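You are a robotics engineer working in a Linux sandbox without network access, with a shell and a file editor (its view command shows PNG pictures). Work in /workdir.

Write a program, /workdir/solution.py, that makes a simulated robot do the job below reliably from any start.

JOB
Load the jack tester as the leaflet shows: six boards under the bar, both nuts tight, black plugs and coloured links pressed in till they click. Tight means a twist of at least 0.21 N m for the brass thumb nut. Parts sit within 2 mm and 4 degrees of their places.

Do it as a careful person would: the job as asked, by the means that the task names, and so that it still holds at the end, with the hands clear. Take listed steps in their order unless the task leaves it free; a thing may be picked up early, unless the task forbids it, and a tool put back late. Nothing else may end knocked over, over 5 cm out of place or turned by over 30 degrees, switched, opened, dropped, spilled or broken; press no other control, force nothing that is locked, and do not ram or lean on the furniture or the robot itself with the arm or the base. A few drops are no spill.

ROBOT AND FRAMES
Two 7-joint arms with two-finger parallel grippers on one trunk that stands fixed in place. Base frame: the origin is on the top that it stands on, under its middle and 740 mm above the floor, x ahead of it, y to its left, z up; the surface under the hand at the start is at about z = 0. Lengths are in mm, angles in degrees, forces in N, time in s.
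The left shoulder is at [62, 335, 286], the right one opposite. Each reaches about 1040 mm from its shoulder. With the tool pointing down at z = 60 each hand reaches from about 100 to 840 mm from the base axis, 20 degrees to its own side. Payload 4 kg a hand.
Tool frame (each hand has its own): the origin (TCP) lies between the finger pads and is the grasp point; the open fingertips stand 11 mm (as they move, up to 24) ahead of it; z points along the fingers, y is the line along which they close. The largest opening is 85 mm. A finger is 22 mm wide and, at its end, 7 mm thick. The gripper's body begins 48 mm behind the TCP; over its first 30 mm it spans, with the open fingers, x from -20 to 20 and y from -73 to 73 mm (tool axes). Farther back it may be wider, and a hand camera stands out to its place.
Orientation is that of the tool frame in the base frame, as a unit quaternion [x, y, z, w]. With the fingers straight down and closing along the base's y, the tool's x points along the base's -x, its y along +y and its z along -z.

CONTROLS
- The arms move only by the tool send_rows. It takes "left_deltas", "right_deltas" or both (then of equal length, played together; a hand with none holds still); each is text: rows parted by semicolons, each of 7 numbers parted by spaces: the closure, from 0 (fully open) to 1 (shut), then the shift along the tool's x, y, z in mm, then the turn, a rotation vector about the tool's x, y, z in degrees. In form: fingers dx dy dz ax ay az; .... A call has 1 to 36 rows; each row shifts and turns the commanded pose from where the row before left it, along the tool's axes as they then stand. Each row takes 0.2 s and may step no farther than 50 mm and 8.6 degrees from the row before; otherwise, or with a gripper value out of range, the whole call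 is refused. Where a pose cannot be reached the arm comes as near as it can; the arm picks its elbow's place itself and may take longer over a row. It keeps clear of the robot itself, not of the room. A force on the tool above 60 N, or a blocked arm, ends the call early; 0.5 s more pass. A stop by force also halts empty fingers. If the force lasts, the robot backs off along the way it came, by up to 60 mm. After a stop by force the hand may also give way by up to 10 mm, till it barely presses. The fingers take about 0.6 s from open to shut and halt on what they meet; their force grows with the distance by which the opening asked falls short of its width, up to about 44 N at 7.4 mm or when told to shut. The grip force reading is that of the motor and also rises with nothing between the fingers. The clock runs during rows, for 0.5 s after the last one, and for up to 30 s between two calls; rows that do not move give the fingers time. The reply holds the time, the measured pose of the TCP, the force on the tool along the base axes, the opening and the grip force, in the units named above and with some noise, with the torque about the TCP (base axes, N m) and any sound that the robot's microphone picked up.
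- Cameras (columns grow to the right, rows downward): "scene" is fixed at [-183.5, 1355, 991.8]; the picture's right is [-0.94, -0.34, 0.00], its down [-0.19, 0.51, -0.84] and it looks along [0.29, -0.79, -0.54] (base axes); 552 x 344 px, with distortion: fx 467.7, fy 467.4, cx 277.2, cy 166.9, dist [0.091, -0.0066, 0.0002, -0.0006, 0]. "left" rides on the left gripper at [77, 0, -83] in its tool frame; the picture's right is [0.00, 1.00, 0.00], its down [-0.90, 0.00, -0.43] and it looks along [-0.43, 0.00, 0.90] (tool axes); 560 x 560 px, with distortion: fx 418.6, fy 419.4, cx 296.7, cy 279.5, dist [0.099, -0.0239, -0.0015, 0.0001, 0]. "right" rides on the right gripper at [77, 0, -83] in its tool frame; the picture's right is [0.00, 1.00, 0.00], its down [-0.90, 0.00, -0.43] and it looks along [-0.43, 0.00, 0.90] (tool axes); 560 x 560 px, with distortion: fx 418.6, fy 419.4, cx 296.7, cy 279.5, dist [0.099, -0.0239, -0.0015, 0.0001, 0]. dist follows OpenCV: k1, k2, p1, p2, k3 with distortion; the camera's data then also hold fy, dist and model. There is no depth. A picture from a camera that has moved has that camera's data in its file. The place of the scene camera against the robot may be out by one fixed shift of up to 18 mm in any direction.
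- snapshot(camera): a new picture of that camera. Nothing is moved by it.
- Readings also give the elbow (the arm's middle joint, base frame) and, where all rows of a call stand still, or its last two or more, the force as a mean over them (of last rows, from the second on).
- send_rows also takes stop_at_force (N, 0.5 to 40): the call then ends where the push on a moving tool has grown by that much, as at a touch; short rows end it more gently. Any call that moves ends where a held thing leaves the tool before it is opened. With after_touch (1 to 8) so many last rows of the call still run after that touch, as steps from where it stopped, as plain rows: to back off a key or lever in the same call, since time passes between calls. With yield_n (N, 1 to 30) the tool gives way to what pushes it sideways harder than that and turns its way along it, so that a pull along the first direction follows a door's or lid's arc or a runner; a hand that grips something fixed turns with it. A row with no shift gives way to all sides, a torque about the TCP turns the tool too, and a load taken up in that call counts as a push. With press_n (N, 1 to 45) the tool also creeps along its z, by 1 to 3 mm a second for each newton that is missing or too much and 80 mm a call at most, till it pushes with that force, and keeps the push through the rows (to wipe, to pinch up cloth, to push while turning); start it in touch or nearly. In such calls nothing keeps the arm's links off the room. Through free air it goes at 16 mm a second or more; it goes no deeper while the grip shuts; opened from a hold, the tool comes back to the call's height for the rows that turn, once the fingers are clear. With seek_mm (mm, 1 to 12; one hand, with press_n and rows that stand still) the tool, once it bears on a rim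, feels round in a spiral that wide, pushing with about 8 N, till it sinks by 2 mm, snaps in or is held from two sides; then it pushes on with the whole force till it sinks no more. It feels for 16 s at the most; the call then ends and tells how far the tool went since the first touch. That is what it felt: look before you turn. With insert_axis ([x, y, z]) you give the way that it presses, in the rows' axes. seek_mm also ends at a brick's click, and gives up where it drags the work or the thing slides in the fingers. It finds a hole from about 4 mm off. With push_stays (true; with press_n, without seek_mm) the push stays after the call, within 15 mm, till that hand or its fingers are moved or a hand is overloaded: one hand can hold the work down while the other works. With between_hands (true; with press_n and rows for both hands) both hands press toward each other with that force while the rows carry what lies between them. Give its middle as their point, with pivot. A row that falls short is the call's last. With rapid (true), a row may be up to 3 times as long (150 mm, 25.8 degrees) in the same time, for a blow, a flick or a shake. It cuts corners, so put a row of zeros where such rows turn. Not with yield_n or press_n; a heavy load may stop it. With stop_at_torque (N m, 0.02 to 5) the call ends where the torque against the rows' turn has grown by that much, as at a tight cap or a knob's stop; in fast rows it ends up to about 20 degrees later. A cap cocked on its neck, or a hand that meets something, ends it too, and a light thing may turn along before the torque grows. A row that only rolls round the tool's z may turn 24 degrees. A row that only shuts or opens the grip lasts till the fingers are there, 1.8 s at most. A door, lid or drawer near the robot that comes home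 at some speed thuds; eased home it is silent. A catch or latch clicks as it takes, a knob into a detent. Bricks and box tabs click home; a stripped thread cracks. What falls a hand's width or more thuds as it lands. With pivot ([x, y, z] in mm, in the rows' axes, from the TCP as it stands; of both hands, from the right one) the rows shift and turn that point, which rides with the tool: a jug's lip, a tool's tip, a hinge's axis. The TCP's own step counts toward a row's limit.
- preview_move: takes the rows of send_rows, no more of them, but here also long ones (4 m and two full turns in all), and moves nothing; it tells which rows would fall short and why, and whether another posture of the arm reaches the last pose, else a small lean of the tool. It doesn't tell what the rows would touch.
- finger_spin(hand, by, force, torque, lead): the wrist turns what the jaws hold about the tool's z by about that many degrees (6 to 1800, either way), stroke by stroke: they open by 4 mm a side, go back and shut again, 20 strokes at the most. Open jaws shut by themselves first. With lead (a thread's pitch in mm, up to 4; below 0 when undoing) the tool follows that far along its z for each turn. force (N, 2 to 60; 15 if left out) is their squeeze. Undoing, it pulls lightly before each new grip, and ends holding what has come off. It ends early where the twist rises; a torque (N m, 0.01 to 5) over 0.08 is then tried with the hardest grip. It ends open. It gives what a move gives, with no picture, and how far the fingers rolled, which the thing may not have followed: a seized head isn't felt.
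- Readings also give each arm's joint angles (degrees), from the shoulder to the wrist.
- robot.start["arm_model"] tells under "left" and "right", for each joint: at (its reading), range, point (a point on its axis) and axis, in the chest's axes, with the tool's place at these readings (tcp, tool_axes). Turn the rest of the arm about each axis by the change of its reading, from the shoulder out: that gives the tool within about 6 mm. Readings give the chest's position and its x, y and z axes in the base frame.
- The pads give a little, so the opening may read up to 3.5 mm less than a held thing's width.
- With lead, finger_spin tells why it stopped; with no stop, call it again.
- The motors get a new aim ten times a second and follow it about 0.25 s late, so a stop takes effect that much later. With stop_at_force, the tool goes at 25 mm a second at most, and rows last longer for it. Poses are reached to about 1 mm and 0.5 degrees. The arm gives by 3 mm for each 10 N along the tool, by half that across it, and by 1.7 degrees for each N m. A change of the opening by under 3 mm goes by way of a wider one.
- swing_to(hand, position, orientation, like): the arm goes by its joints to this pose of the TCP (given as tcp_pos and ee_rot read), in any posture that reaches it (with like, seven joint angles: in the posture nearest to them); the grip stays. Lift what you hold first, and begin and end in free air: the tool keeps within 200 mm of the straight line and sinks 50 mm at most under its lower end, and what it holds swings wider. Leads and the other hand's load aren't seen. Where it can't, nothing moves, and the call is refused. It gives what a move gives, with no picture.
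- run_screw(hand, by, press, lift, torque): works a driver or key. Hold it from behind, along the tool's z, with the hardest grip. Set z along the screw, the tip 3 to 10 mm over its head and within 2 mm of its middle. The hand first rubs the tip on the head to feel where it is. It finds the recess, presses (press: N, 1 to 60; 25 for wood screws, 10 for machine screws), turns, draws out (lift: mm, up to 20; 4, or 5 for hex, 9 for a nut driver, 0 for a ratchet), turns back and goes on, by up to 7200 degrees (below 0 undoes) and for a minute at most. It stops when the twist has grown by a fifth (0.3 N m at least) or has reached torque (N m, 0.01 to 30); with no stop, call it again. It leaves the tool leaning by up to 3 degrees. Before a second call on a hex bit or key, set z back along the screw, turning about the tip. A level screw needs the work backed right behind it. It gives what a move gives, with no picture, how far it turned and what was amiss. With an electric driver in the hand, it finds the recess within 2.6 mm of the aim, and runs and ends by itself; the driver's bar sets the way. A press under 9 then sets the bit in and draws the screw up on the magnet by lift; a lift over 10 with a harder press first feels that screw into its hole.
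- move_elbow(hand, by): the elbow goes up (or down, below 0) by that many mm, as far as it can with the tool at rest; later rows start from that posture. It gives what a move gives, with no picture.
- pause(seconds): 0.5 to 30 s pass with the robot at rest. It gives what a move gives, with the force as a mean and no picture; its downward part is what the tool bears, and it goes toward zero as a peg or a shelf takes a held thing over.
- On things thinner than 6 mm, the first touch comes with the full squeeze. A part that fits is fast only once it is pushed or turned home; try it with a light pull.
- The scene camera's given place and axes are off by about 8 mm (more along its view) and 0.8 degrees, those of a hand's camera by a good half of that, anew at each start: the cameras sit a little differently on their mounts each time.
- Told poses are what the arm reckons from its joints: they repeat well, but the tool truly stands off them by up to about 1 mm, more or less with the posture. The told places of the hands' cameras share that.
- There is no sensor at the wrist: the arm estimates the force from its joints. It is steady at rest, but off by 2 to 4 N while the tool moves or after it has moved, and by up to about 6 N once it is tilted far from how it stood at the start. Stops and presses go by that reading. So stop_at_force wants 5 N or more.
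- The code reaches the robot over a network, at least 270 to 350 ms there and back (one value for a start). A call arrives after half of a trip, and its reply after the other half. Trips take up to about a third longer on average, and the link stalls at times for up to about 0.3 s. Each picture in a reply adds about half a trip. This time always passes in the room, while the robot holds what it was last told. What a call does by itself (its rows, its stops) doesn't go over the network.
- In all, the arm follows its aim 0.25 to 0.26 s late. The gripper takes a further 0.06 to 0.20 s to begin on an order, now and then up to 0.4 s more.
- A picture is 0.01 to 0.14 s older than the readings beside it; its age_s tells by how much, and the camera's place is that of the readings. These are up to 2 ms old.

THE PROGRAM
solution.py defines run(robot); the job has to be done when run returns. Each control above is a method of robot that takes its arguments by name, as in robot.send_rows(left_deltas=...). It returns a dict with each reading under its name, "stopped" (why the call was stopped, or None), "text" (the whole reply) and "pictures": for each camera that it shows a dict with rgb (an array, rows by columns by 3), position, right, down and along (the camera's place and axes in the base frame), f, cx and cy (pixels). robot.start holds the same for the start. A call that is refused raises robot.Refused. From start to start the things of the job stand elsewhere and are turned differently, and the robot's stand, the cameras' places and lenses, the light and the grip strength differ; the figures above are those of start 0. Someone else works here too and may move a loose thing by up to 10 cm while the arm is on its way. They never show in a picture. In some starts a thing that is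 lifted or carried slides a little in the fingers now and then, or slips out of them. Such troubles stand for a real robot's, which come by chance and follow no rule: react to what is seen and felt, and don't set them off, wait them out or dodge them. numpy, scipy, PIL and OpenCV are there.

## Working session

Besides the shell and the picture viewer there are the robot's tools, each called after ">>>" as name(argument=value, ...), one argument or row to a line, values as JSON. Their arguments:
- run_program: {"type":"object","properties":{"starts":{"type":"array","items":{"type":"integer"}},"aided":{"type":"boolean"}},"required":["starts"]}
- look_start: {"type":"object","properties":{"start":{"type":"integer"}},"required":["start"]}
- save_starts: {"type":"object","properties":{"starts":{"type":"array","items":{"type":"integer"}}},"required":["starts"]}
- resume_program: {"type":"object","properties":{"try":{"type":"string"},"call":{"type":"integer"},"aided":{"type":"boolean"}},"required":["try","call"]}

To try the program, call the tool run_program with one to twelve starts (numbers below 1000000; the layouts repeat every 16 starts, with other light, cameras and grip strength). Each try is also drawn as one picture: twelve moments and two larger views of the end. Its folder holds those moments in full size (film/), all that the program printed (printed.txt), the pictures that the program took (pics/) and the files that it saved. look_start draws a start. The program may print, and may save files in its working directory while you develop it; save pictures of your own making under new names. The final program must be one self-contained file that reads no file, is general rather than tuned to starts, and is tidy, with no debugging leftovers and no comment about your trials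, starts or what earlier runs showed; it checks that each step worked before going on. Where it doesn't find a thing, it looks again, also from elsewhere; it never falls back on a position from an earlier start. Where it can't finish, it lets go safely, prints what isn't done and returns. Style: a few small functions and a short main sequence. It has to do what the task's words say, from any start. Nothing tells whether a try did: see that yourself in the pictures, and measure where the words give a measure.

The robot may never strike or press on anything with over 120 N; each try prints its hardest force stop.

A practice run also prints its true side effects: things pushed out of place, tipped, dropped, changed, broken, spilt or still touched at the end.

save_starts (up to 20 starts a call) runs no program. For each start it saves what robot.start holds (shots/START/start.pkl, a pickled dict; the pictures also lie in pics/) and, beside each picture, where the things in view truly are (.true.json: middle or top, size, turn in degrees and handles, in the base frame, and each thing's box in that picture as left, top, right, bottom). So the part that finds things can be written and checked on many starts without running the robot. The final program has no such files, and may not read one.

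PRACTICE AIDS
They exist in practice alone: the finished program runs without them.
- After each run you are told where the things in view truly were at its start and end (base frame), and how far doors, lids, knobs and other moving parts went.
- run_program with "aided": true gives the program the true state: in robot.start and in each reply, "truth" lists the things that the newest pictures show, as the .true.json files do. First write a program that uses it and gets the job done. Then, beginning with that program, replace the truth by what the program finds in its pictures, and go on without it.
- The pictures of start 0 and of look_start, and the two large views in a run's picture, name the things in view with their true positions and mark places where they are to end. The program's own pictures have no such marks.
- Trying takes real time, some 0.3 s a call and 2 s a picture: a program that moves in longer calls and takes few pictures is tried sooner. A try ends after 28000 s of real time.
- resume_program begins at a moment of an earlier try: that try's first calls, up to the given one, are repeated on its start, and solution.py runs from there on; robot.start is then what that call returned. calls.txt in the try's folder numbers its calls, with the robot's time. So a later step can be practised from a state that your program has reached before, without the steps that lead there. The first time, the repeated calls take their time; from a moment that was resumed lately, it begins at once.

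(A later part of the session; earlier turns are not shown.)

```bash
cd /workdir; ls; ls dev dev/src keep; wc -l dev/src/*
```

```text
dev
keep
pics
runs
shots
solution.py
start0
view
dev:
__pycache__
ba0.py
base.py
both.sh
build.sh
cal.pkl
cal2.pkl
core.py
crop.py
data.py
ed.py
endtruth.py
harness.py
hooks.py
kin.py
limit
lint.py
meas.py
mo.py
mont.py
nt.sh
picks.py
pr.sh
sb.sh
src
t_a.py
t_b.py
t_box.py
t_cal.py
t_cal2.py
t_close.py
t_cmd.py
t_col.py
t_dim.py
t_fing.py
t_flat.py
t_hard.py
t_ih.py
t_leaf.py
t_load.py
t_low.py
t_mast.py
t_mc.py
t_mc2.py
t_ml.py
t_plan.py
t_r2.py
t_room.py
t_route.py
t_seat.py
t_shove.py
t_show.py
t_spot.py
t_stop.py
t_take.py
t_vis.py
t_why.py
t_wire.py
tr.sh
two.sh
x_e.py
x_exp.py
x_log.py
x_phys.py
x_survey.py

dev/src:
10_geometry.py
20_models.py
30_arm.py
40_view.py
45_fit.py
50_parts.py
60_cell.py
65_look.py
70_plan.py
80_handle.py
90_job.py

keep:
solution_017.py
solution_021.py
solution_023.py
src_017
src_021
src_023
  193 dev/src/10_geometry.py
   86 dev/src/20_models.py
  284 dev/src/30_arm.py
   98 dev/src/40_view.py
  121 dev/src/45_fit.py
  366 dev/src/50_parts.py
  142 dev/src/60_cell.py
  147 dev/src/65_look.py
  258 dev/src/70_plan.py
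  191 dev/src/80_handle.py
  122 dev/src/90_job.py
 2008 total
```

```bash
cd /workdir/dev; cat src/30_arm.py src/60_cell.py
```

```text
# ---------------------------------------------------------------- the arms

OPEN = 85.0
CAMERA = frame((77, 0, -83), (0, -25.45, 0)) @ turned(Z, 90)
SWIVELS = np.repeat([0, -25, 25, -50, 50, -80, 80], 2)
FLIPS = np.tile([1, -1], len(SWIVELS) // 2)


def tip_reach(gap):
    """How far the fingertips stand ahead of the TCP at an opening."""
    return np.sqrt(57.15 ** 2 - (gap / 2 - 6) ** 2) - 32.9


def closure(gap):
    return float(np.interp(gap, (0, 8.4, 17.2, 30, 42, 64.4, 85), (1, 0.9, 0.8, 0.65, 0.5, 0.25, 0)))


def finger_boxes(gap):
    """Pad, backing and knuckle of each finger as (x, y, z) ranges in the tool frame."""
    half, tip = gap / 2, tip_reach(gap)
    one = [((-11, 11), (half, half + 7), (tip - 38, tip)),
           ((-8, 8), (half + 7, half + 13.5), (tip - 38, tip - 4)),
           ((-19, 19), (half, half + 13), (tip - 52, tip - 38)),
           ((-14, 14), (half + 13, half + 31), (tip - 54, tip - 42))]
    return [(x, (side * y[0], side * y[1]), z) for side in (1, -1) for x, y, z in one]


def pad_shape():
    """The rubber pads of the open fingers."""
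    corners = [(x * side, z) for side in (1, -1) for x, z in ((11, -26.8), (11, 9.6), (9.6, 11))]
    return [Solid([(x, side * y, z) for x, z in corners for y in (42.6, 44)], "black") for side in (1, -1)]


@lru_cache(maxsize=None)
def finger_solids(gap):
    half, tip = gap / 2, tip_reach(gap)
    linkage = [(half, tip - 45), (half + 32, tip - 45), (68, -70), (66, -92), (6, -92)]
    return [box(*ranges) for ranges in finger_boxes(gap)] + [
        Solid([(x, side * y, z) for x in (-20, 20) for y, z in linkage]) for side in (1, -1)]


@lru_cache(maxsize=None)
def hand_balls(gap):
    """Middles and radii of balls that cover the gripper and its camera."""
    fingers = np.vstack([lattice(*ranges, step) for ranges, step in zip(finger_boxes(gap), 2 * (4.5, 6.5, 13, 13))])
    groups = [(fingers, 0),
              (lattice((-9, 9), (-56 - gap / 10, 56 + gap / 10), (-80, -59), 19), 13),
              (lattice((72, 91), (-7, 7), (-106, -91), 20), 13),
              (lattice((-48, -38), (-14, 14), (-110, -91), 20), 13),
              (lattice((50, 72), (-36, 36), (-156, -154), 24), 20),
              (np.outer((-118, -145, -175), Z), 43)]
    return (np.vstack([points for points, _ in groups]),
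            np.concatenate([np.full(len(points), float(radius)) for points, radius in groups]))


def hand_clearance(tools, gap, solids, enough=20.0):
    points, radii = hand_balls(round(gap))
    return clearance(carry(tools, points), solids, radii, enough)


def plane_turn(angle, i, j):
    """Rotation matrices that turn axis i toward axis j by angles in radians."""
    R = np.tile(np.eye(3), np.shape(angle) + (1, 1))
    R[..., i, i] = R[..., j, j] = np.cos(angle)
    R[..., j, i] = np.sin(angle)
    R[..., i, j] = -R[..., j, i]
    return R


def roll_and_bend(roll, bend):
    return plane_turn(roll, 0, 1) @ plane_turn(bend, 2, 0)


class Chain:
    """Kinematics of one arm, whose joints roll and bend in turn."""
    RADII = np.array([52, 52, 52, 55, 48, 46, 46, 48, 45, 44])

    def __init__(self, model, chest):
        points = np.array(model["point"] + [model["tcp"]]) + chest
        axes, tool = unit(np.array(model["axis"])), np.array(model["tool_axes"]).T
        for n, reading in enumerate(model["at"]):
            back = turned(axes[n], -reading)[:3, :3]
            points[n + 1:] = (points[n + 1:] - points[n]) @ back.T + points[n]
            axes[n + 1:], tool = axes[n + 1:] @ back.T, back @ tool
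        self.signs, self.limits, self.tool_axes = np.sign(axes.sum(1)), np.array(model["range"]), tool.round()
        self.shoulder = np.r_[points[0, :2], points[1, 2]]
        self.upper = np.array([0, points[2, 1] - points[0, 1], points[3, 2] - points[1, 2]])
        self.fore = np.array([0, points[5, 1] - points[2, 1], points[5, 2] - points[3, 2]])
        self.hand = points[7, 2] - points[5, 2]

    def forward(self, joints):
        """The tool frame, the elbow and the wrist."""
        t = np.moveaxis(np.radians(joints * self.signs), -1, 0)
        upper = roll_and_bend(t[0], t[1])
        fore = upper @ roll_and_bend(t[2], t[3])
        elbow = self.shoulder + upper @ self.upper
        wrist = elbow + fore @ self.fore
        tool = np.tile(np.eye(4), t.shape[1:] + (1, 1))
        tool[..., :3, :3] = fore @ roll_and_bend(t[4], t[5]) @ plane_turn(t[6], 0, 1) @ self.tool_axes
        tool[..., :3, 3] = wrist + tool[..., :3, 2] * self.hand
        return tool, elbow, wrist

    def inverse(self, tool, swivel=SWIVELS, flip=FLIPS):
        """Joint angles for each swivel of the upper arm and flip of the wrist; NaN out of reach."""
        tool = tool[..., None, :, :]
        w = tool[..., :3, 3] - tool[..., :3, 2] * self.hand - self.shoulder
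        (_, ay, az), (_, by, bz) = self.upper, self.fore
        t3 = np.radians(swivel) * self.signs[2]
        cos3, sin3 = np.cos(t3), np.sin(t3)
        rest = (np.sum(w * w, -1) - self.upper @ self.upper - self.fore @ self.fore) / 2 - ay * by * cos3
        with np.errstate(invalid="ignore"):
            t4 = np.arctan2(ay * sin3, az) + np.arccos(rest / (bz * np.hypot(az, ay * sin3)))
            vx, vy = bz * np.sin(t4) * cos3 - by * sin3, ay + by * cos3 + bz * np.sin(t4) * sin3
            out = np.sqrt(w[..., 0] ** 2 + w[..., 1] ** 2 - vy ** 2)
        t2 = np.arctan2(out, w[..., 2]) - np.arctan2(vx, az + bz * np.cos(t4))
        t1 = np.arctan2(w[..., 1], w[..., 0]) - np.arctan2(vy, out)
        t3 = np.broadcast_to(t3, t4.shape)
        M = np.swapaxes(roll_and_bend(t1, t2) @ roll_and_bend(t3, t4), -1, -2) @ tool[..., :3, :3] @ self.tool_axes.T
        t5 = np.arctan2(flip * M[..., 1, 2], flip * M[..., 0, 2])
        t6 = flip * np.arccos(np.clip(M[..., 2, 2], -1, 1))
        t7 = np.arctan2(flip * M[..., 2, 1], -flip * M[..., 2, 0])
        return (np.degrees(np.stack([t1, t2, t3, t4, t5, t6, t7], -1)) * self.signs + 180) % 360 - 180

    def like(self, joints, tool):
        """Joint angles for another tool frame in the same kind of posture."""
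        flip = 1 if joints[5] * self.signs[5] >= 0 else -1
        return self.inverse(tool, joints[2:3], np.array([flip]))[..., 0, :]

    def strain(self, joints):
        """A cost for awkward postures, infinite beyond the joints' ranges."""
        room = np.nan_to_num(np.minimum(joints - self.limits[:, 0], self.limits[:, 1] - joints), nan=-1)
        cost = np.maximum(0, 1 - room / (15, 15, 15, 6, 20, 12, 20)).sum(-1) * 2 + np.abs(joints[..., 2]) / 60
        cost += np.clip(1 - joints[..., 5] * self.signs[5] / 15, 0, 1) + np.maximum(0, 3 - joints[..., 3] / 12)
        return np.where(room.min(-1) > 1, cost, np.inf)

    def stroke_strain(self, start, end):
        """Postures at the start of a short straight stroke, and the cost of making it in each."""
        first, last = self.inverse(start), self.inverse(end)
        jump = np.nan_to_num(np.abs(first - last).max(-1))
        cost = np.maximum(self.strain(first), self.strain(last)) + jump / 60
        return first, np.where(jump < 70, cost, np.inf)

    def balls(self, joints):
        """Middles of balls, with RADII, that cover the arm from mid upper arm to the gripper."""
        tool, elbow, wrist = self.forward(joints)
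        middles = [self.shoulder + (elbow - self.shoulder) * k for k in (0.4, 0.6, 0.8, 1)]
        middles += [elbow + (wrist - elbow) * k for k in (0.25, 0.5, 0.75, 1)]
        return np.stack(middles + [wrist + tool[..., :3, 2] * k for k in (50, 100)], -2)


def rows_along(path, fingers):
    """Rows that lead from each frame of a path to the next."""
    steps = inv(path[:-1]) @ path[1:]
    turns = Rotation.from_matrix(steps[:, :3, :3]).as_rotvec(degrees=True)
    return np.c_[np.full(len(steps), fingers), steps[:, :3, 3], turns]


def straight(start, end, step):
    shift, turn = offset(start, end)
    count = int(max(norm(shift) / step, norm(turn) / 8.4)) + 1
    share = np.linspace(0, 1, count + 1)[:, None]
    return moved(start, share * shift, share * turn)


class Arm:
    """One arm with its gripper and camera."""

    def __init__(self, robot, side, readings):
        self.robot, self.side, self.readings = robot, side, readings
        self.chain = Chain(robot.start["arm_model"][side], robot.start["chest position"])
        x, y, z = self.chain.shoulder
        self.column = [post(x, y, 48, (0, 170)), box((x - 58, x), (y - 25, y + 25), (0, 100)),
                       capsule((x, y, 220), (x, y, z), 66)]
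        self.parked = np.array([np.sign(y) * 80, -3, 0, 112, 0, 71, 0]) * self.chain.signs
        self.mount, self.correction, self.gains = CAMERA, np.eye(4), np.float32((0.97, 1, 0.92))
        self.fingers = 0.0
        self.load, self.sounds, self.trail = None, [], []

    def read(self, name):
        return np.array(self.readings[f"{self.side}_{name}"], float)

    @property
    def tool(self):
        return self.correction @ self.told

    @property
    def told(self):
        return frame(self.read("tcp_pos"), Rotation.from_quat(self.read("ee_rot")).as_rotvec(degrees=True))

    @property
    def joints(self):
        return self.read("joint angles")

    @property
    def gap(self):
        return float(np.clip(self.read("finger_gap"), 0, OPEN))

    def solids(self, joints):
        tool, elbow, wrist = self.chain.forward(joints)
        return [capsule(self.chain.shoulder, elbow, 58), capsule(elbow, wrist, 56),
                capsule(wrist, tool[:3, 3] - 100 * tool[:3, 2], 48),
                box((-58, 102), (-48, 48), (-170, -80)).at(tool), box((-21, 21), (-75, 75), (-95, 25)).at(tool)]

    def silhouette(self):
        return self.solids(self.joints)[:-1] + placed(finger_solids(round(self.gap)), self.tool)

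    def room(self, joints, gap, solids, enough=25.0):
        """The clearance of the arm, its hand and its load in each posture."""
        tools = self.chain.forward(joints)[0]
        gaps = np.minimum(hand_clearance(tools, gap, solids, enough),
                          clearance(self.chain.balls(joints), solids, Chain.RADII, enough))
        if self.load:
            points = carry(tools @ self.load.in_hand, self.load.part.kind.points)
            gaps = np.minimum(gaps, clearance(points, solids, 0, enough))
        return gaps

    def call(self, control, **arguments):
        try:
            reply = getattr(self.robot, control)(**arguments)
        except self.robot.Refused as refusal:
            raise NoWay(f"{control} was refused: {refusal}") from refusal
        self.readings.update(reply)
        self.sounds += [reply["heard"]] if reply.get("heard") else []
        if self.load:
            part, width = self.load.part, self.load.hold.width
            part.pose = self.tool @ self.load.in_hand
            if self.gap < min(width - 4, 9):
                self.load = None
                raise Setback(f"the {part.kind.name} slipped out of the fingers")
        return reply

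    def play(self, rows, **options):
        for first in range(0, len(rows), 36):
            text = "; ".join(" ".join(f"{value:.4f}" for value in row) for row in rows[first:first + 36])
            reply = self.call("send_rows", **{f"{self.side}_deltas": text}, **options)
            if reply["stopped"]:
                break
        return reply

    def still(self, count):
        return np.tile([self.fingers, 0, 0, 0, 0, 0, 0], (count, 1))

    def glide(self, *goals, step=30.0, settle=1, **options):
        """Go straight from frame to frame."""
        starts = (self.tool,) + goals[:-1]
        rows = [rows_along(straight(a, b, step), self.fingers) for a, b in zip(starts, goals)]
        return self.play(np.vstack(rows + [self.still(settle)]), **options)

    def shift(self, by, **options):
        return self.glide(moved(self.tool, by), **options)

    def press(self, way, force, rows, **options):
        return self.play(self.still(rows), press_n=force, insert_axis=(way @ self.tool[:3, :3]).tolist(), **options)

    def line_up(self, goal):
        """Come as near to a frame close by as the play in the joints allows."""
        for gain in (1, 0.7, 0.6, 0.5, 0.5):
            shift, turn = offset(self.tool, goal)
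            if norm(shift * (1, 1, 0.4)) < 0.35 and norm(turn) < 0.4:
                break
            self.glide(moved(self.tool, gain * shift, gain * turn), step=12, settle=2)

    def set_gap(self, gap):
        self.fingers = closure(gap)
        return self.play(self.still(1))

    def is_at(self, tool, within=6.0):
        shift, turn = offset(self.tool, tool)
        return norm(shift) < within and norm(turn) < 2.5

    def swing(self, start, goal):
        """Go from one posture to another with all joints turning evenly, in halves if it cannot be done at once."""
        change, tool, reply = np.abs(goal - start), self.chain.forward(goal)[0], None
        if change[:6].max() < 15 and change[6] < 60:
            reply = self.glide(tool, step=20)
        elif change[0] < 70 and change[:6].max() < 110:
            with suppress(NoWay):
                reply = self.call("swing_to", hand=self.side, position=tool[:3, 3].tolist(), like=goal.tolist(),
                                  orientation=Rotation.from_matrix(tool[:3, :3]).as_quat().tolist())
        if reply is None:
            self.swing(start, (start + goal) / 2)
            self.swing((start + goal) / 2, goal)
        elif reply["stopped"] or not self.is_at(tool):
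            raise Setback(f"the {self.side} arm did not arrive: {reply['stopped']}")
# ---------------------------------------------------------------- moving about the bench

def raised(chain, joints, height):
    """The posture with the hand lifted by about that much."""
    lifted = chain.like(joints, moved(chain.forward(joints)[0], height * Z))
    if np.isfinite(chain.strain(lifted)) and np.abs(lifted - joints).max() < 60:
        return lifted
    return joints - np.eye(7)[1] * chain.signs[1] * height / 6


def waypoints(arm, start, goal, scattered):
    """Postures that a route may lead through: the two ends, some above and behind them, recent and random ones."""
    chain, stops = arm.chain, [start, goal] + arm.trail[-10:] * bool(scattered)
    for end in (start, goal):
        back = chain.like(end, chain.forward(end)[0] @ frame(-70 * Z))
        lifted = [raised(chain, end, height) for height in (45, 100, 170, 260)]
        tucked = np.r_[end[0], np.array([-18, 0, 105, 0, 93]) * chain.signs[1:6], end[6]]
        stops += lifted + [back, tucked, np.where(np.isin(np.arange(7), (1, 3)), arm.parked, lifted[1])]
    random = np.random.default_rng(scattered)
    between = start + (goal - start) * random.choice((0, 0.5, 1), (scattered, 1))
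    spread = random.normal((0, -20, 0, -10, 0, 0, 0), (35, 20, 25, 25, 25, 30, 30), (scattered, 7))
    stops = np.vstack([stops, between + spread * random.uniform(0.2, 1.3, (scattered, 1))])
    return stops[np.r_[True, True, np.isfinite(chain.strain(stops[2:]))]]


def route(arm, goal, solids):
    """The postures of a short way to the goal that keeps clear of the solids, low if there is a load; or None."""
    ends = np.array([arm.joints, goal])
    at_ends = arm.room(ends, arm.gap, solids)

    def is_free(a, b):
        path = np.linspace(a, b, int(np.abs(b - a).max() / 2.5) + 2)
        wanted = np.minimum(20, (at_ends - 1.5 + 0.6 * np.abs(path[:, None] - ends).max(-1)).min(1))
        return all((arm.room(path[n::4], arm.gap, solids) > wanted[n::4]).all() for n in range(min(4, len(path))))

    for scattered in (0, 60) if at_ends[1] > 0 else ():
        stops = waypoints(arm, *ends, scattered)
        stops = np.vstack([ends, stops[2:][arm.room(stops[2:], arm.gap, solids) > 20]])
        fall = np.maximum(0, arm.chain.forward(stops)[0][:, 2, 3] - 130) * bool(arm.load)
        lengths = np.abs((stops[:, None] - stops) * (1.5, 1.5, 1, 1, 1, 1, 0.7)).max(-1) + 25 + 0.4 * (fall[:, None] + fall)
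        checked = set()
        while len(checked) < 300:
            total, onward = dijkstra(lengths, indices=1, return_predecessors=True)
            if np.isinf(total[0]):
                break
            way = [0]
            while way[-1] != 1:
                a, b = way[-1], onward[way[-1]]
                fresh = (a, b) not in checked
                checked.add((a, b))
                if fresh and not is_free(stops[a], stops[b]):
                    lengths[a, b] = lengths[b, a] = np.inf
                    break
                way.append(b)
            else:
                return stops[way[1:]]
    return None


class Cell(Scene):
    """The robot and what is known of the bench."""

    def __init__(self, robot):
        readings = dict(robot.start)
        self.robot = robot
        self.arms = [Arm(robot, side, readings) for side in ("left", "right")]
        self.tried_grips, self.shoved = [], []
        super().__init__(MAST + BEHIND + [solid for arm in self.arms for solid in arm.column])

    def other(self, arm):
        return self.arms[arm is self.arms[0]]

    def tries(self, part):
        return sum(norm(tool[:3, 3] - part.middle) < 40 for _, tool in self.tried_grips)

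    def shoves_at(self, part):
        return sum(norm(place - part.middle) < 25 for place in self.shoved)

    def travel(self, arm, goal, make_way=True):
        """Take the arm through free air to a posture; the other arm gives way if it has to and holds nothing."""
        other, solids = self.other(arm), self.obstacles(arm.load and arm.load.part)
        if make_way and not other.load:
            if arm.room(np.linspace(arm.joints, goal, 12)[2:], arm.gap, other.solids(other.joints), 50).min() < 50:
                self.park(other)
        stops = route(arm, goal, solids + other.solids(other.joints))
        if stops is None and make_way and not other.load:
            self.park(other)
            stops = route(arm, goal, solids + other.solids(other.joints))
        if stops is None:
            raise NoWay(f"no free way for the {arm.side} arm")
        for stop in stops:
            arm.trail.append(arm.joints)
            arm.swing(arm.joints, stop)

    def park(self, arm):
        goal = np.r_[arm.parked[:6], np.clip(arm.joints[6], -150, 150)]
        if arm.joints[5] * goal[5] < 0:
            goal[4:6] = np.copysign(155, arm.joints[4]), -goal[5]
        if np.abs(goal - arm.joints).max() > 30:
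            with suppress(NoWay):
                self.travel(arm, goal, make_way=False)

    def snap(self, arm):
        picture = self.robot.snapshot(camera=arm.side)["pictures"][arm.side]
        return View(picture, arm.told, arm, arm.gap, self.other(arm).silhouette())

    def snap_both(self):
        return [self.snap(arm) for arm in self.arms]

    def anchored(self, view):
        """A picture of the tester, with the camera's place corrected by where it shows the nest."""
        cover = [solid for part in self.parts for solid in part.solids()]
        seen = fit(nest_shape(), self.tester, [view], cover, (0.6, 0.6, 0.3, 0.02, 0.02, 0.1), reach=2)
        view.told = inv(view.arm.correction) @ self.tester @ inv(seen) @ view.tool
        return view

    def look(self, target, distance, slant=20, arms=None, apart=(), drawback=lambda sights: 0):
        """Picture a place from about that distance and slant, and not from where the `apart` views were."""
        sights = combined(turned(Z, np.arange(0, 360, 30)), turned(Y, 180 - np.arange(10, 61, 10)))
        cost = np.abs(angle_between(sights[:, :3, 2], -Z) - slant) / 12 + drawback(sights[:, :3, 2])
        for view in apart:
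            cost += np.maximum(0, 45 - angle_between(sights[:, :3, 2], target - view.eye)) / 5
        aims, cost = combined(sights, turned(Z, np.arange(0, 360, 45))), np.repeat(cost, 8)
        busy = [solid for arm in self.arms if arm.load for solid in arm.solids(arm.joints)]
        solids, options = self.obstacles(), []
        for arm, stretch in product(arms or self.arms, (1, 1.3, 1.7)):
            tools = frame(target) @ aims @ frame(-distance * stretch * Z) @ inv(arm.mount)
            joints = arm.chain.inverse(tools, SWIVELS[:6], FLIPS[:6])
            total = arm.chain.strain(joints) + np.nan_to_num(norm(joints - arm.joints, axis=-1)) / 100
            for n, k in enumerate(total.argmin(1)):
                options.append((total[n, k] + cost[n] + 5 * (stretch - 1), arm, joints[n, k], tools[n]))
        tries = 0
        for total, arm, joints, tool in sorted(options, key=lambda option: option[0])[:400]:
            if not np.isfinite(total) or tool[2, 3] < 85 or arm.room(joints[None], OPEN, busy, 60)[0] < 60:
                continue
            in_sight = first_hits((tool @ arm.mount)[:3, 3], target[None], self.standing + self.fixtures).min() > 0.97
            if in_sight and tries < 6 and arm.room(joints[None], OPEN, solids)[0] > 22:
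                tries += 1
                with suppress(NoWay):
                    self.travel(arm, joints)
                    return self.snap(arm)
        raise NoWay("no place to look from")
```

```bash
cd /workdir/dev; cat src/80_handle.py src/90_job.py
```

```text
# ---------------------------------------------------------------- handling parts

TWISTS = 5 * [0.29] + [0.27, 0.25, 0.24, 0.23, 0.22]  # N m, asked for in turn: tight is 0.21, and a weak grip slips early


def back_off(arm):
    arm.glide(arm.tool @ frame(-HOVER * Z), step=15)
    arm.set_gap(OPEN)


def let_go(arm):
    arm.load = None
    arm.set_gap(min(arm.gap + 7, OPEN))
    back_off(arm)


def reach_down(cell, arm, joints, tool, gap):
    """Bring the fingers, this far open, from the posture above a frame down to it; returns whether they got there."""
    arm.set_gap(gap)
    cell.travel(arm, joints)
    arm.line_up(tool @ frame(-40 * Z))
    arm.shift(40 * tool[:3, 2], step=4, stop_at_force=8)
    return arm.is_at(tool, 3)


def shove(cell, part):
    """Slide a part out of a tight spot with the shut fingers; returns whether there was a way to try that."""
    for _, arm, joints, tool, stroke in shoves(cell, part)[5 * cell.shoves_at(part)::3][:10]:
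        with suppress(NoWay):
            arrived = reach_down(cell, arm, joints, tool, 0)
            cell.shoved.append(part.middle)
            if arrived:
                arm.shift(stroke, step=4, stop_at_force=10)
                arm.shift(-5 * unit(stroke))
                part.pose = moved(part.pose, offset(tool, arm.tool)[0])
            back_off(arm)
            return True
        arm.set_gap(OPEN)
    return False


def take_hold(cell, grip):
    """Close the fingers on a part, and check by the opening that they have it."""
    arm = grip.arm
    cell.tried_grips.append((arm, grip.tool))
    if reach_down(cell, arm, grip.joints, grip.tool, grip.gap):
        arm.set_gap(0)
        if abs(arm.gap - grip.hold.width) < 2 + (grip.gap - grip.hold.width) / 5:
            return
        arm.set_gap(grip.gap)
    back_off(arm)
    raise Setback(f"the fingers did not get the {grip.part.kind.name}")


def ease_along(arm, way):
    """Push a jammed plug gently sideways till it has reached a hole of the tray, then take the push off."""
    reached = [-np.inf] * 3
    for _ in range(16):
        arm.press(way, 22, 25)
        reached.append(arm.tool[:3, 3] @ way)
        if reached[-1] - reached[-4] < 0.5:
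            break
    arm.press(way, 1, 15)


def pull_up(arm, height):
    """Lift the held part, or let go of it if it does not come."""
    name = arm.load.part.kind.name
    if arm.shift(25 * Z, step=4, settle=0, stop_at_force=25)["stopped"]:
        let_go(arm)
        raise Setback(f"the {name} does not come free")
    arm.shift((height - 25) * Z, step=12)


def hover(cell, arm, ways):
    """Carry the held part over the first of these placings that the arm can get to; returns the pose there."""
    for _, pose, joints in islice(ways, 6):
        with suppress(NoWay):
            cell.travel(arm, joints)
            return pose
    raise NoWay(f"there is no way to put the {arm.load.part.kind.name} down")


def lay_down(cell, arm, seat):
    """Put the held part on the bare bench, turned so that it is easy to take from there."""
    part = arm.load.part
    pose = hover(cell, arm, layings(cell, arm.load, seat))
    arm.glide(pose @ inv(arm.load.in_hand), step=4, stop_at_force=6)
    let_go(arm)
    part.pose = pose


def height_over(arm, goal):
    return arm.load.part.pose[2, 3] - goal[2, 3]


def lower(arm, goal):
    """Lower the held part till it bears on something; returns how far short of its goal that is."""
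    arm.shift(-(height_over(arm, goal) + 2) * Z, step=1.5, settle=2, stop_at_force=6)
    return height_over(arm, goal)


def wiggle(arm):
    """Move the held part round in small circles while bearing down on it lightly."""
    angles, swing = np.arange(0, 720, 45), 20 / np.ptp(arm.load.part.kind.points[:, 0]) + 0.5
    shifts = 1.5 * turned(Z, angles)[:, :3, 0] - np.outer(1 + angles / 180, Z)
    arm.glide(*moved(arm.tool, shifts, np.outer(swing * np.sin(np.radians(1.5 * angles)), Z)), moved(arm.tool, -5 * Z), settle=2)


def set_in(arm, goal):
    """Let a board down into its pocket, or the bar over the studs and jacks."""
    height = np.inf
    while height - lower(arm, goal) > 2:
        height = height_over(arm, goal)
        if height > 0.6:
            wiggle(arm)
        if height_over(arm, goal) < 1.5:
            return True
        arm.shift(6 * Z, step=3)
    return False


def click_in(arm, goal):
    """Press a plug into its socket till it snaps in, feeling for the hole if its pin meets the rim."""
    arm.sounds, entered = [], arm.load.part.kind.pins - 3
    if entered < lower(arm, goal) < 18:
        arm.press(-Z, 24, 2, seek_mm=3)
        entered = 4.5
    if "snap" not in arm.sounds and height_over(arm, goal) < entered:
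        arm.press(-Z, 24, 12)
    return "snap" in arm.sounds


def screw_on(arm, goal):
    if not 4 < lower(arm, goal) < 11:
        return False
    tighten(arm, moved(arm.tool, -height_over(arm, goal) * Z))
    return True


def tighten(arm, tool):
    """Spin a nut down its stud till the twist is high enough. The tool frame is where it holds the tight nut."""
    arm.load = None
    for twist in TWISTS:
        verdict = arm.call("finger_spin", hand=arm.side, by=600, force=20, torque=twist, lead=THREAD_PITCH)["stopped"] or ""
        arm.fingers = closure(arm.gap)
        if "torque asked" in verdict or any(float(felt) >= 0.24 for felt in re.findall(r"([\d.]+) N m", verdict)):
            return
        if arm.gap < 20:
            break
        arm.line_up(frame(tool[:3, 3]) @ upright(-arm.tool[:3, 2]) @ frame(-arm.tool[:3, 3]) @ arm.tool)
    raise Setback("the nut did not come tight")


def put_in(cell, arm, seat):
    """Carry the held part to its seat and make it fast there."""
    grip, solids = arm.load, cell.obstacles(arm.load.part)
    fasten = {BOARD: set_in, BAR: set_in, NUT: screw_on}.get(seat.kind, click_in)
    for _ in range(3):
        goal = hover(cell, arm, seatings(replace(grip, joints=arm.joints), seat, solids))
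        planned = goal @ inv(grip.in_hand)
        measure_load(cell, arm, watch_load(cell, arm))
        if norm(offset(planned, goal @ inv(grip.in_hand))) > 8:
            continue
        if seat.kind is NUT:
            cell.park(cell.other(arm))
        arm.line_up(moved(goal, seat.height * Z) @ inv(grip.in_hand))
        if fasten(arm, goal):
            grip.part.pose = goal
            return let_go(arm)
        pull_up(arm, seat.height + 15)
    raise Setback(f"the {seat.kind.name} did not go in")


def is_seated(cell, seat, part, views):
    """Whether the pictures show a part in its seat."""
    cover, views = cell.cover(part), [cell.anchored(view) for view in views]
    found = judged(part.kind, fit(part.kind.shape, part.pose, views, cover, (2, 2, 2, 3, 3, 5)), views, cover)
    return found.score > 0.4 and (seat.misfit(found.pose) < (1.5, 1.9, 4)).all()


def confirm(cell, seat, part, views):
    """Check that a part is in its seat, from other sides too if these pictures leave doubt."""
    seat.part, part.seated, closer = None, False, []
    for slant in (35, 50, None):
        if is_seated(cell, seat, part, closer[-2:] or views):
            seat.part, part.seated = part, True
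            return
        for _ in range(2 if slant else 0):
            closer.append(cell.look(part.middle + 10 * Z, 280 if part.kind is BAR else 190, slant, apart=closer))
    raise Setback(f"the {seat.kind.name} is not seen in its place")
# ---------------------------------------------------------------- the job

def choose(cell, seat):
    """The loose part that is easiest to take to a seat. One that lies on the tester is in the way and goes first."""
    def effort(part):
        grip, direct = plan_grip(cell, part, seat)
        doubt = 30 * max(0, 0.7 - part.score) + 4 * cell.tries(part)
        return (grip.cost if grip else 20) + 8 * (not direct) + doubt - 15 * cell.is_over(CASE, part.middle)

    parts = cell.loose(seat.kind)
    return min(parts, key=effort) if len(parts) > 1 else parts[0]


def grasp(cell, part, seat, spare):
    """Close a hand on a part in the best grip that an arm can get to, if any; returns what plan_grip does."""
    for _ in range(10):
        grip, direct = plan_grip(cell, part, seat, 4, spare)
        with suppress(NoWay):
            if grip:
                take_hold(cell, grip)
            return grip, direct
    return None, False


def take(cell, part, seat):
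    """Pick a part up, or else a neighbour that is in the way. Returns what plan_grip does."""
    neighbours = [other for other in cell.loose() if other is not part and norm(other.middle - part.middle) < 70]
    for taken, spare in product([part] + neighbours, (1.2, 0.2)):
        grip, direct = grasp(cell, taken, seat, spare)
        if grip:
            way = cell.way_out(taken)
            if way.any():
                ease_along(grip.arm, way)
            grip.arm.load = grip
            pull_up(grip.arm, 55)
            return grip, direct
    cell.tried_grips.append((None, part.pose))
    raise Setback(f"there is no room to grip the {part.kind.name}")


def retighten(cell, nut, seat):
    """Take hold of a nut that is already on its stud, and turn it till it is tight."""
    nut.pose = seat.poses[0]
    grip, direct = plan_grip(cell, nut, seat)
    if not direct:
        raise Setback("there is no room to turn the nut")
    take_hold(cell, grip)
    cell.park(cell.other(grip.arm))
    tighten(grip.arm, grip.tool)
    let_go(grip.arm)


def fill(cell, seat):
    """Bring a part to a seat, by way of the bench where it needs another grip."""
    part = choose(cell, seat)
    for _ in range(5):
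        part = inspect(cell, part)
        for under in cell.seats_under(part, (3, 9, 8) if part.kind is NUT else (1.2, 1.2, 2.5)):
            if part.kind is NUT:
                retighten(cell, part, under)
            return confirm(cell, under, part, cell.snap_both())
        if cell.tries(part) > 2 * cell.shoves_at(part) and shove(cell, part):
            continue
        grip, direct = take(cell, part, seat)
        if direct:
            put_in(cell, grip.arm, seat)
            return confirm(cell, seat, grip.part, cell.snap_both())
        lay_down(cell, grip.arm, seat)


def empty_hands(cell, seat):
    """Put down whatever is held, and open the fingers."""
    for arm in cell.arms:
        with suppress(Setback):
            if arm.load:
                lay_down(cell, arm, seat)
        with suppress(Setback):
            if arm.load:
                arm.shift(-arm.tool[2, 3] * Z, step=5, stop_at_force=6)
        if arm.fingers:
            let_go(arm)


def audit(cell, seats):
    """Look the tester over, and check that these parts are still in their seats."""
    views = []
    for y in (-70, 70, 0):
        views.append(cell.look(carry(cell.tester, np.array([(0, y, 55)]))[0], 300, 35, apart=views))
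    for seat in seats:
        confirm(cell, seat, seat.part, views)


def do_step(cell, seats):
    """Fill the seats of one step of the leaflet, trying again after setbacks."""
    hunts = {seat.kind: hunting_grounds(cell, seat.kind) for seat in seats}
    for _ in range(4 * len(seats) + 12):
        empty = [seat for seat in seats if not seat.part]
        if empty:
            hunt(cell, empty[0].kind, hunts[empty[0].kind])
        try:
            if not empty:
                return audit(cell, seats)
            fill(cell, empty[0])
        except Setback as setback:
            print(f"Trying again: {setback}.")
            empty_hands(cell, (empty or seats)[0])
    raise Setback("there were too many setbacks")


def run(robot):
    cell = Cell(robot)
    try:
        survey(cell, learn_station(cell))
        for seats in cell.steps:
            do_step(cell, seats)
        print("The tester is loaded.")
    except Setback as setback:
        missing = [seat.kind.name for seats in cell.steps for seat in seats if not seat.part]
        print(f"Not done, because {setback}:", ", ".join(missing) if cell.steps else "everything")
    for arm in cell.arms:
        with suppress(Setback):
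            cell.park(arm)
```

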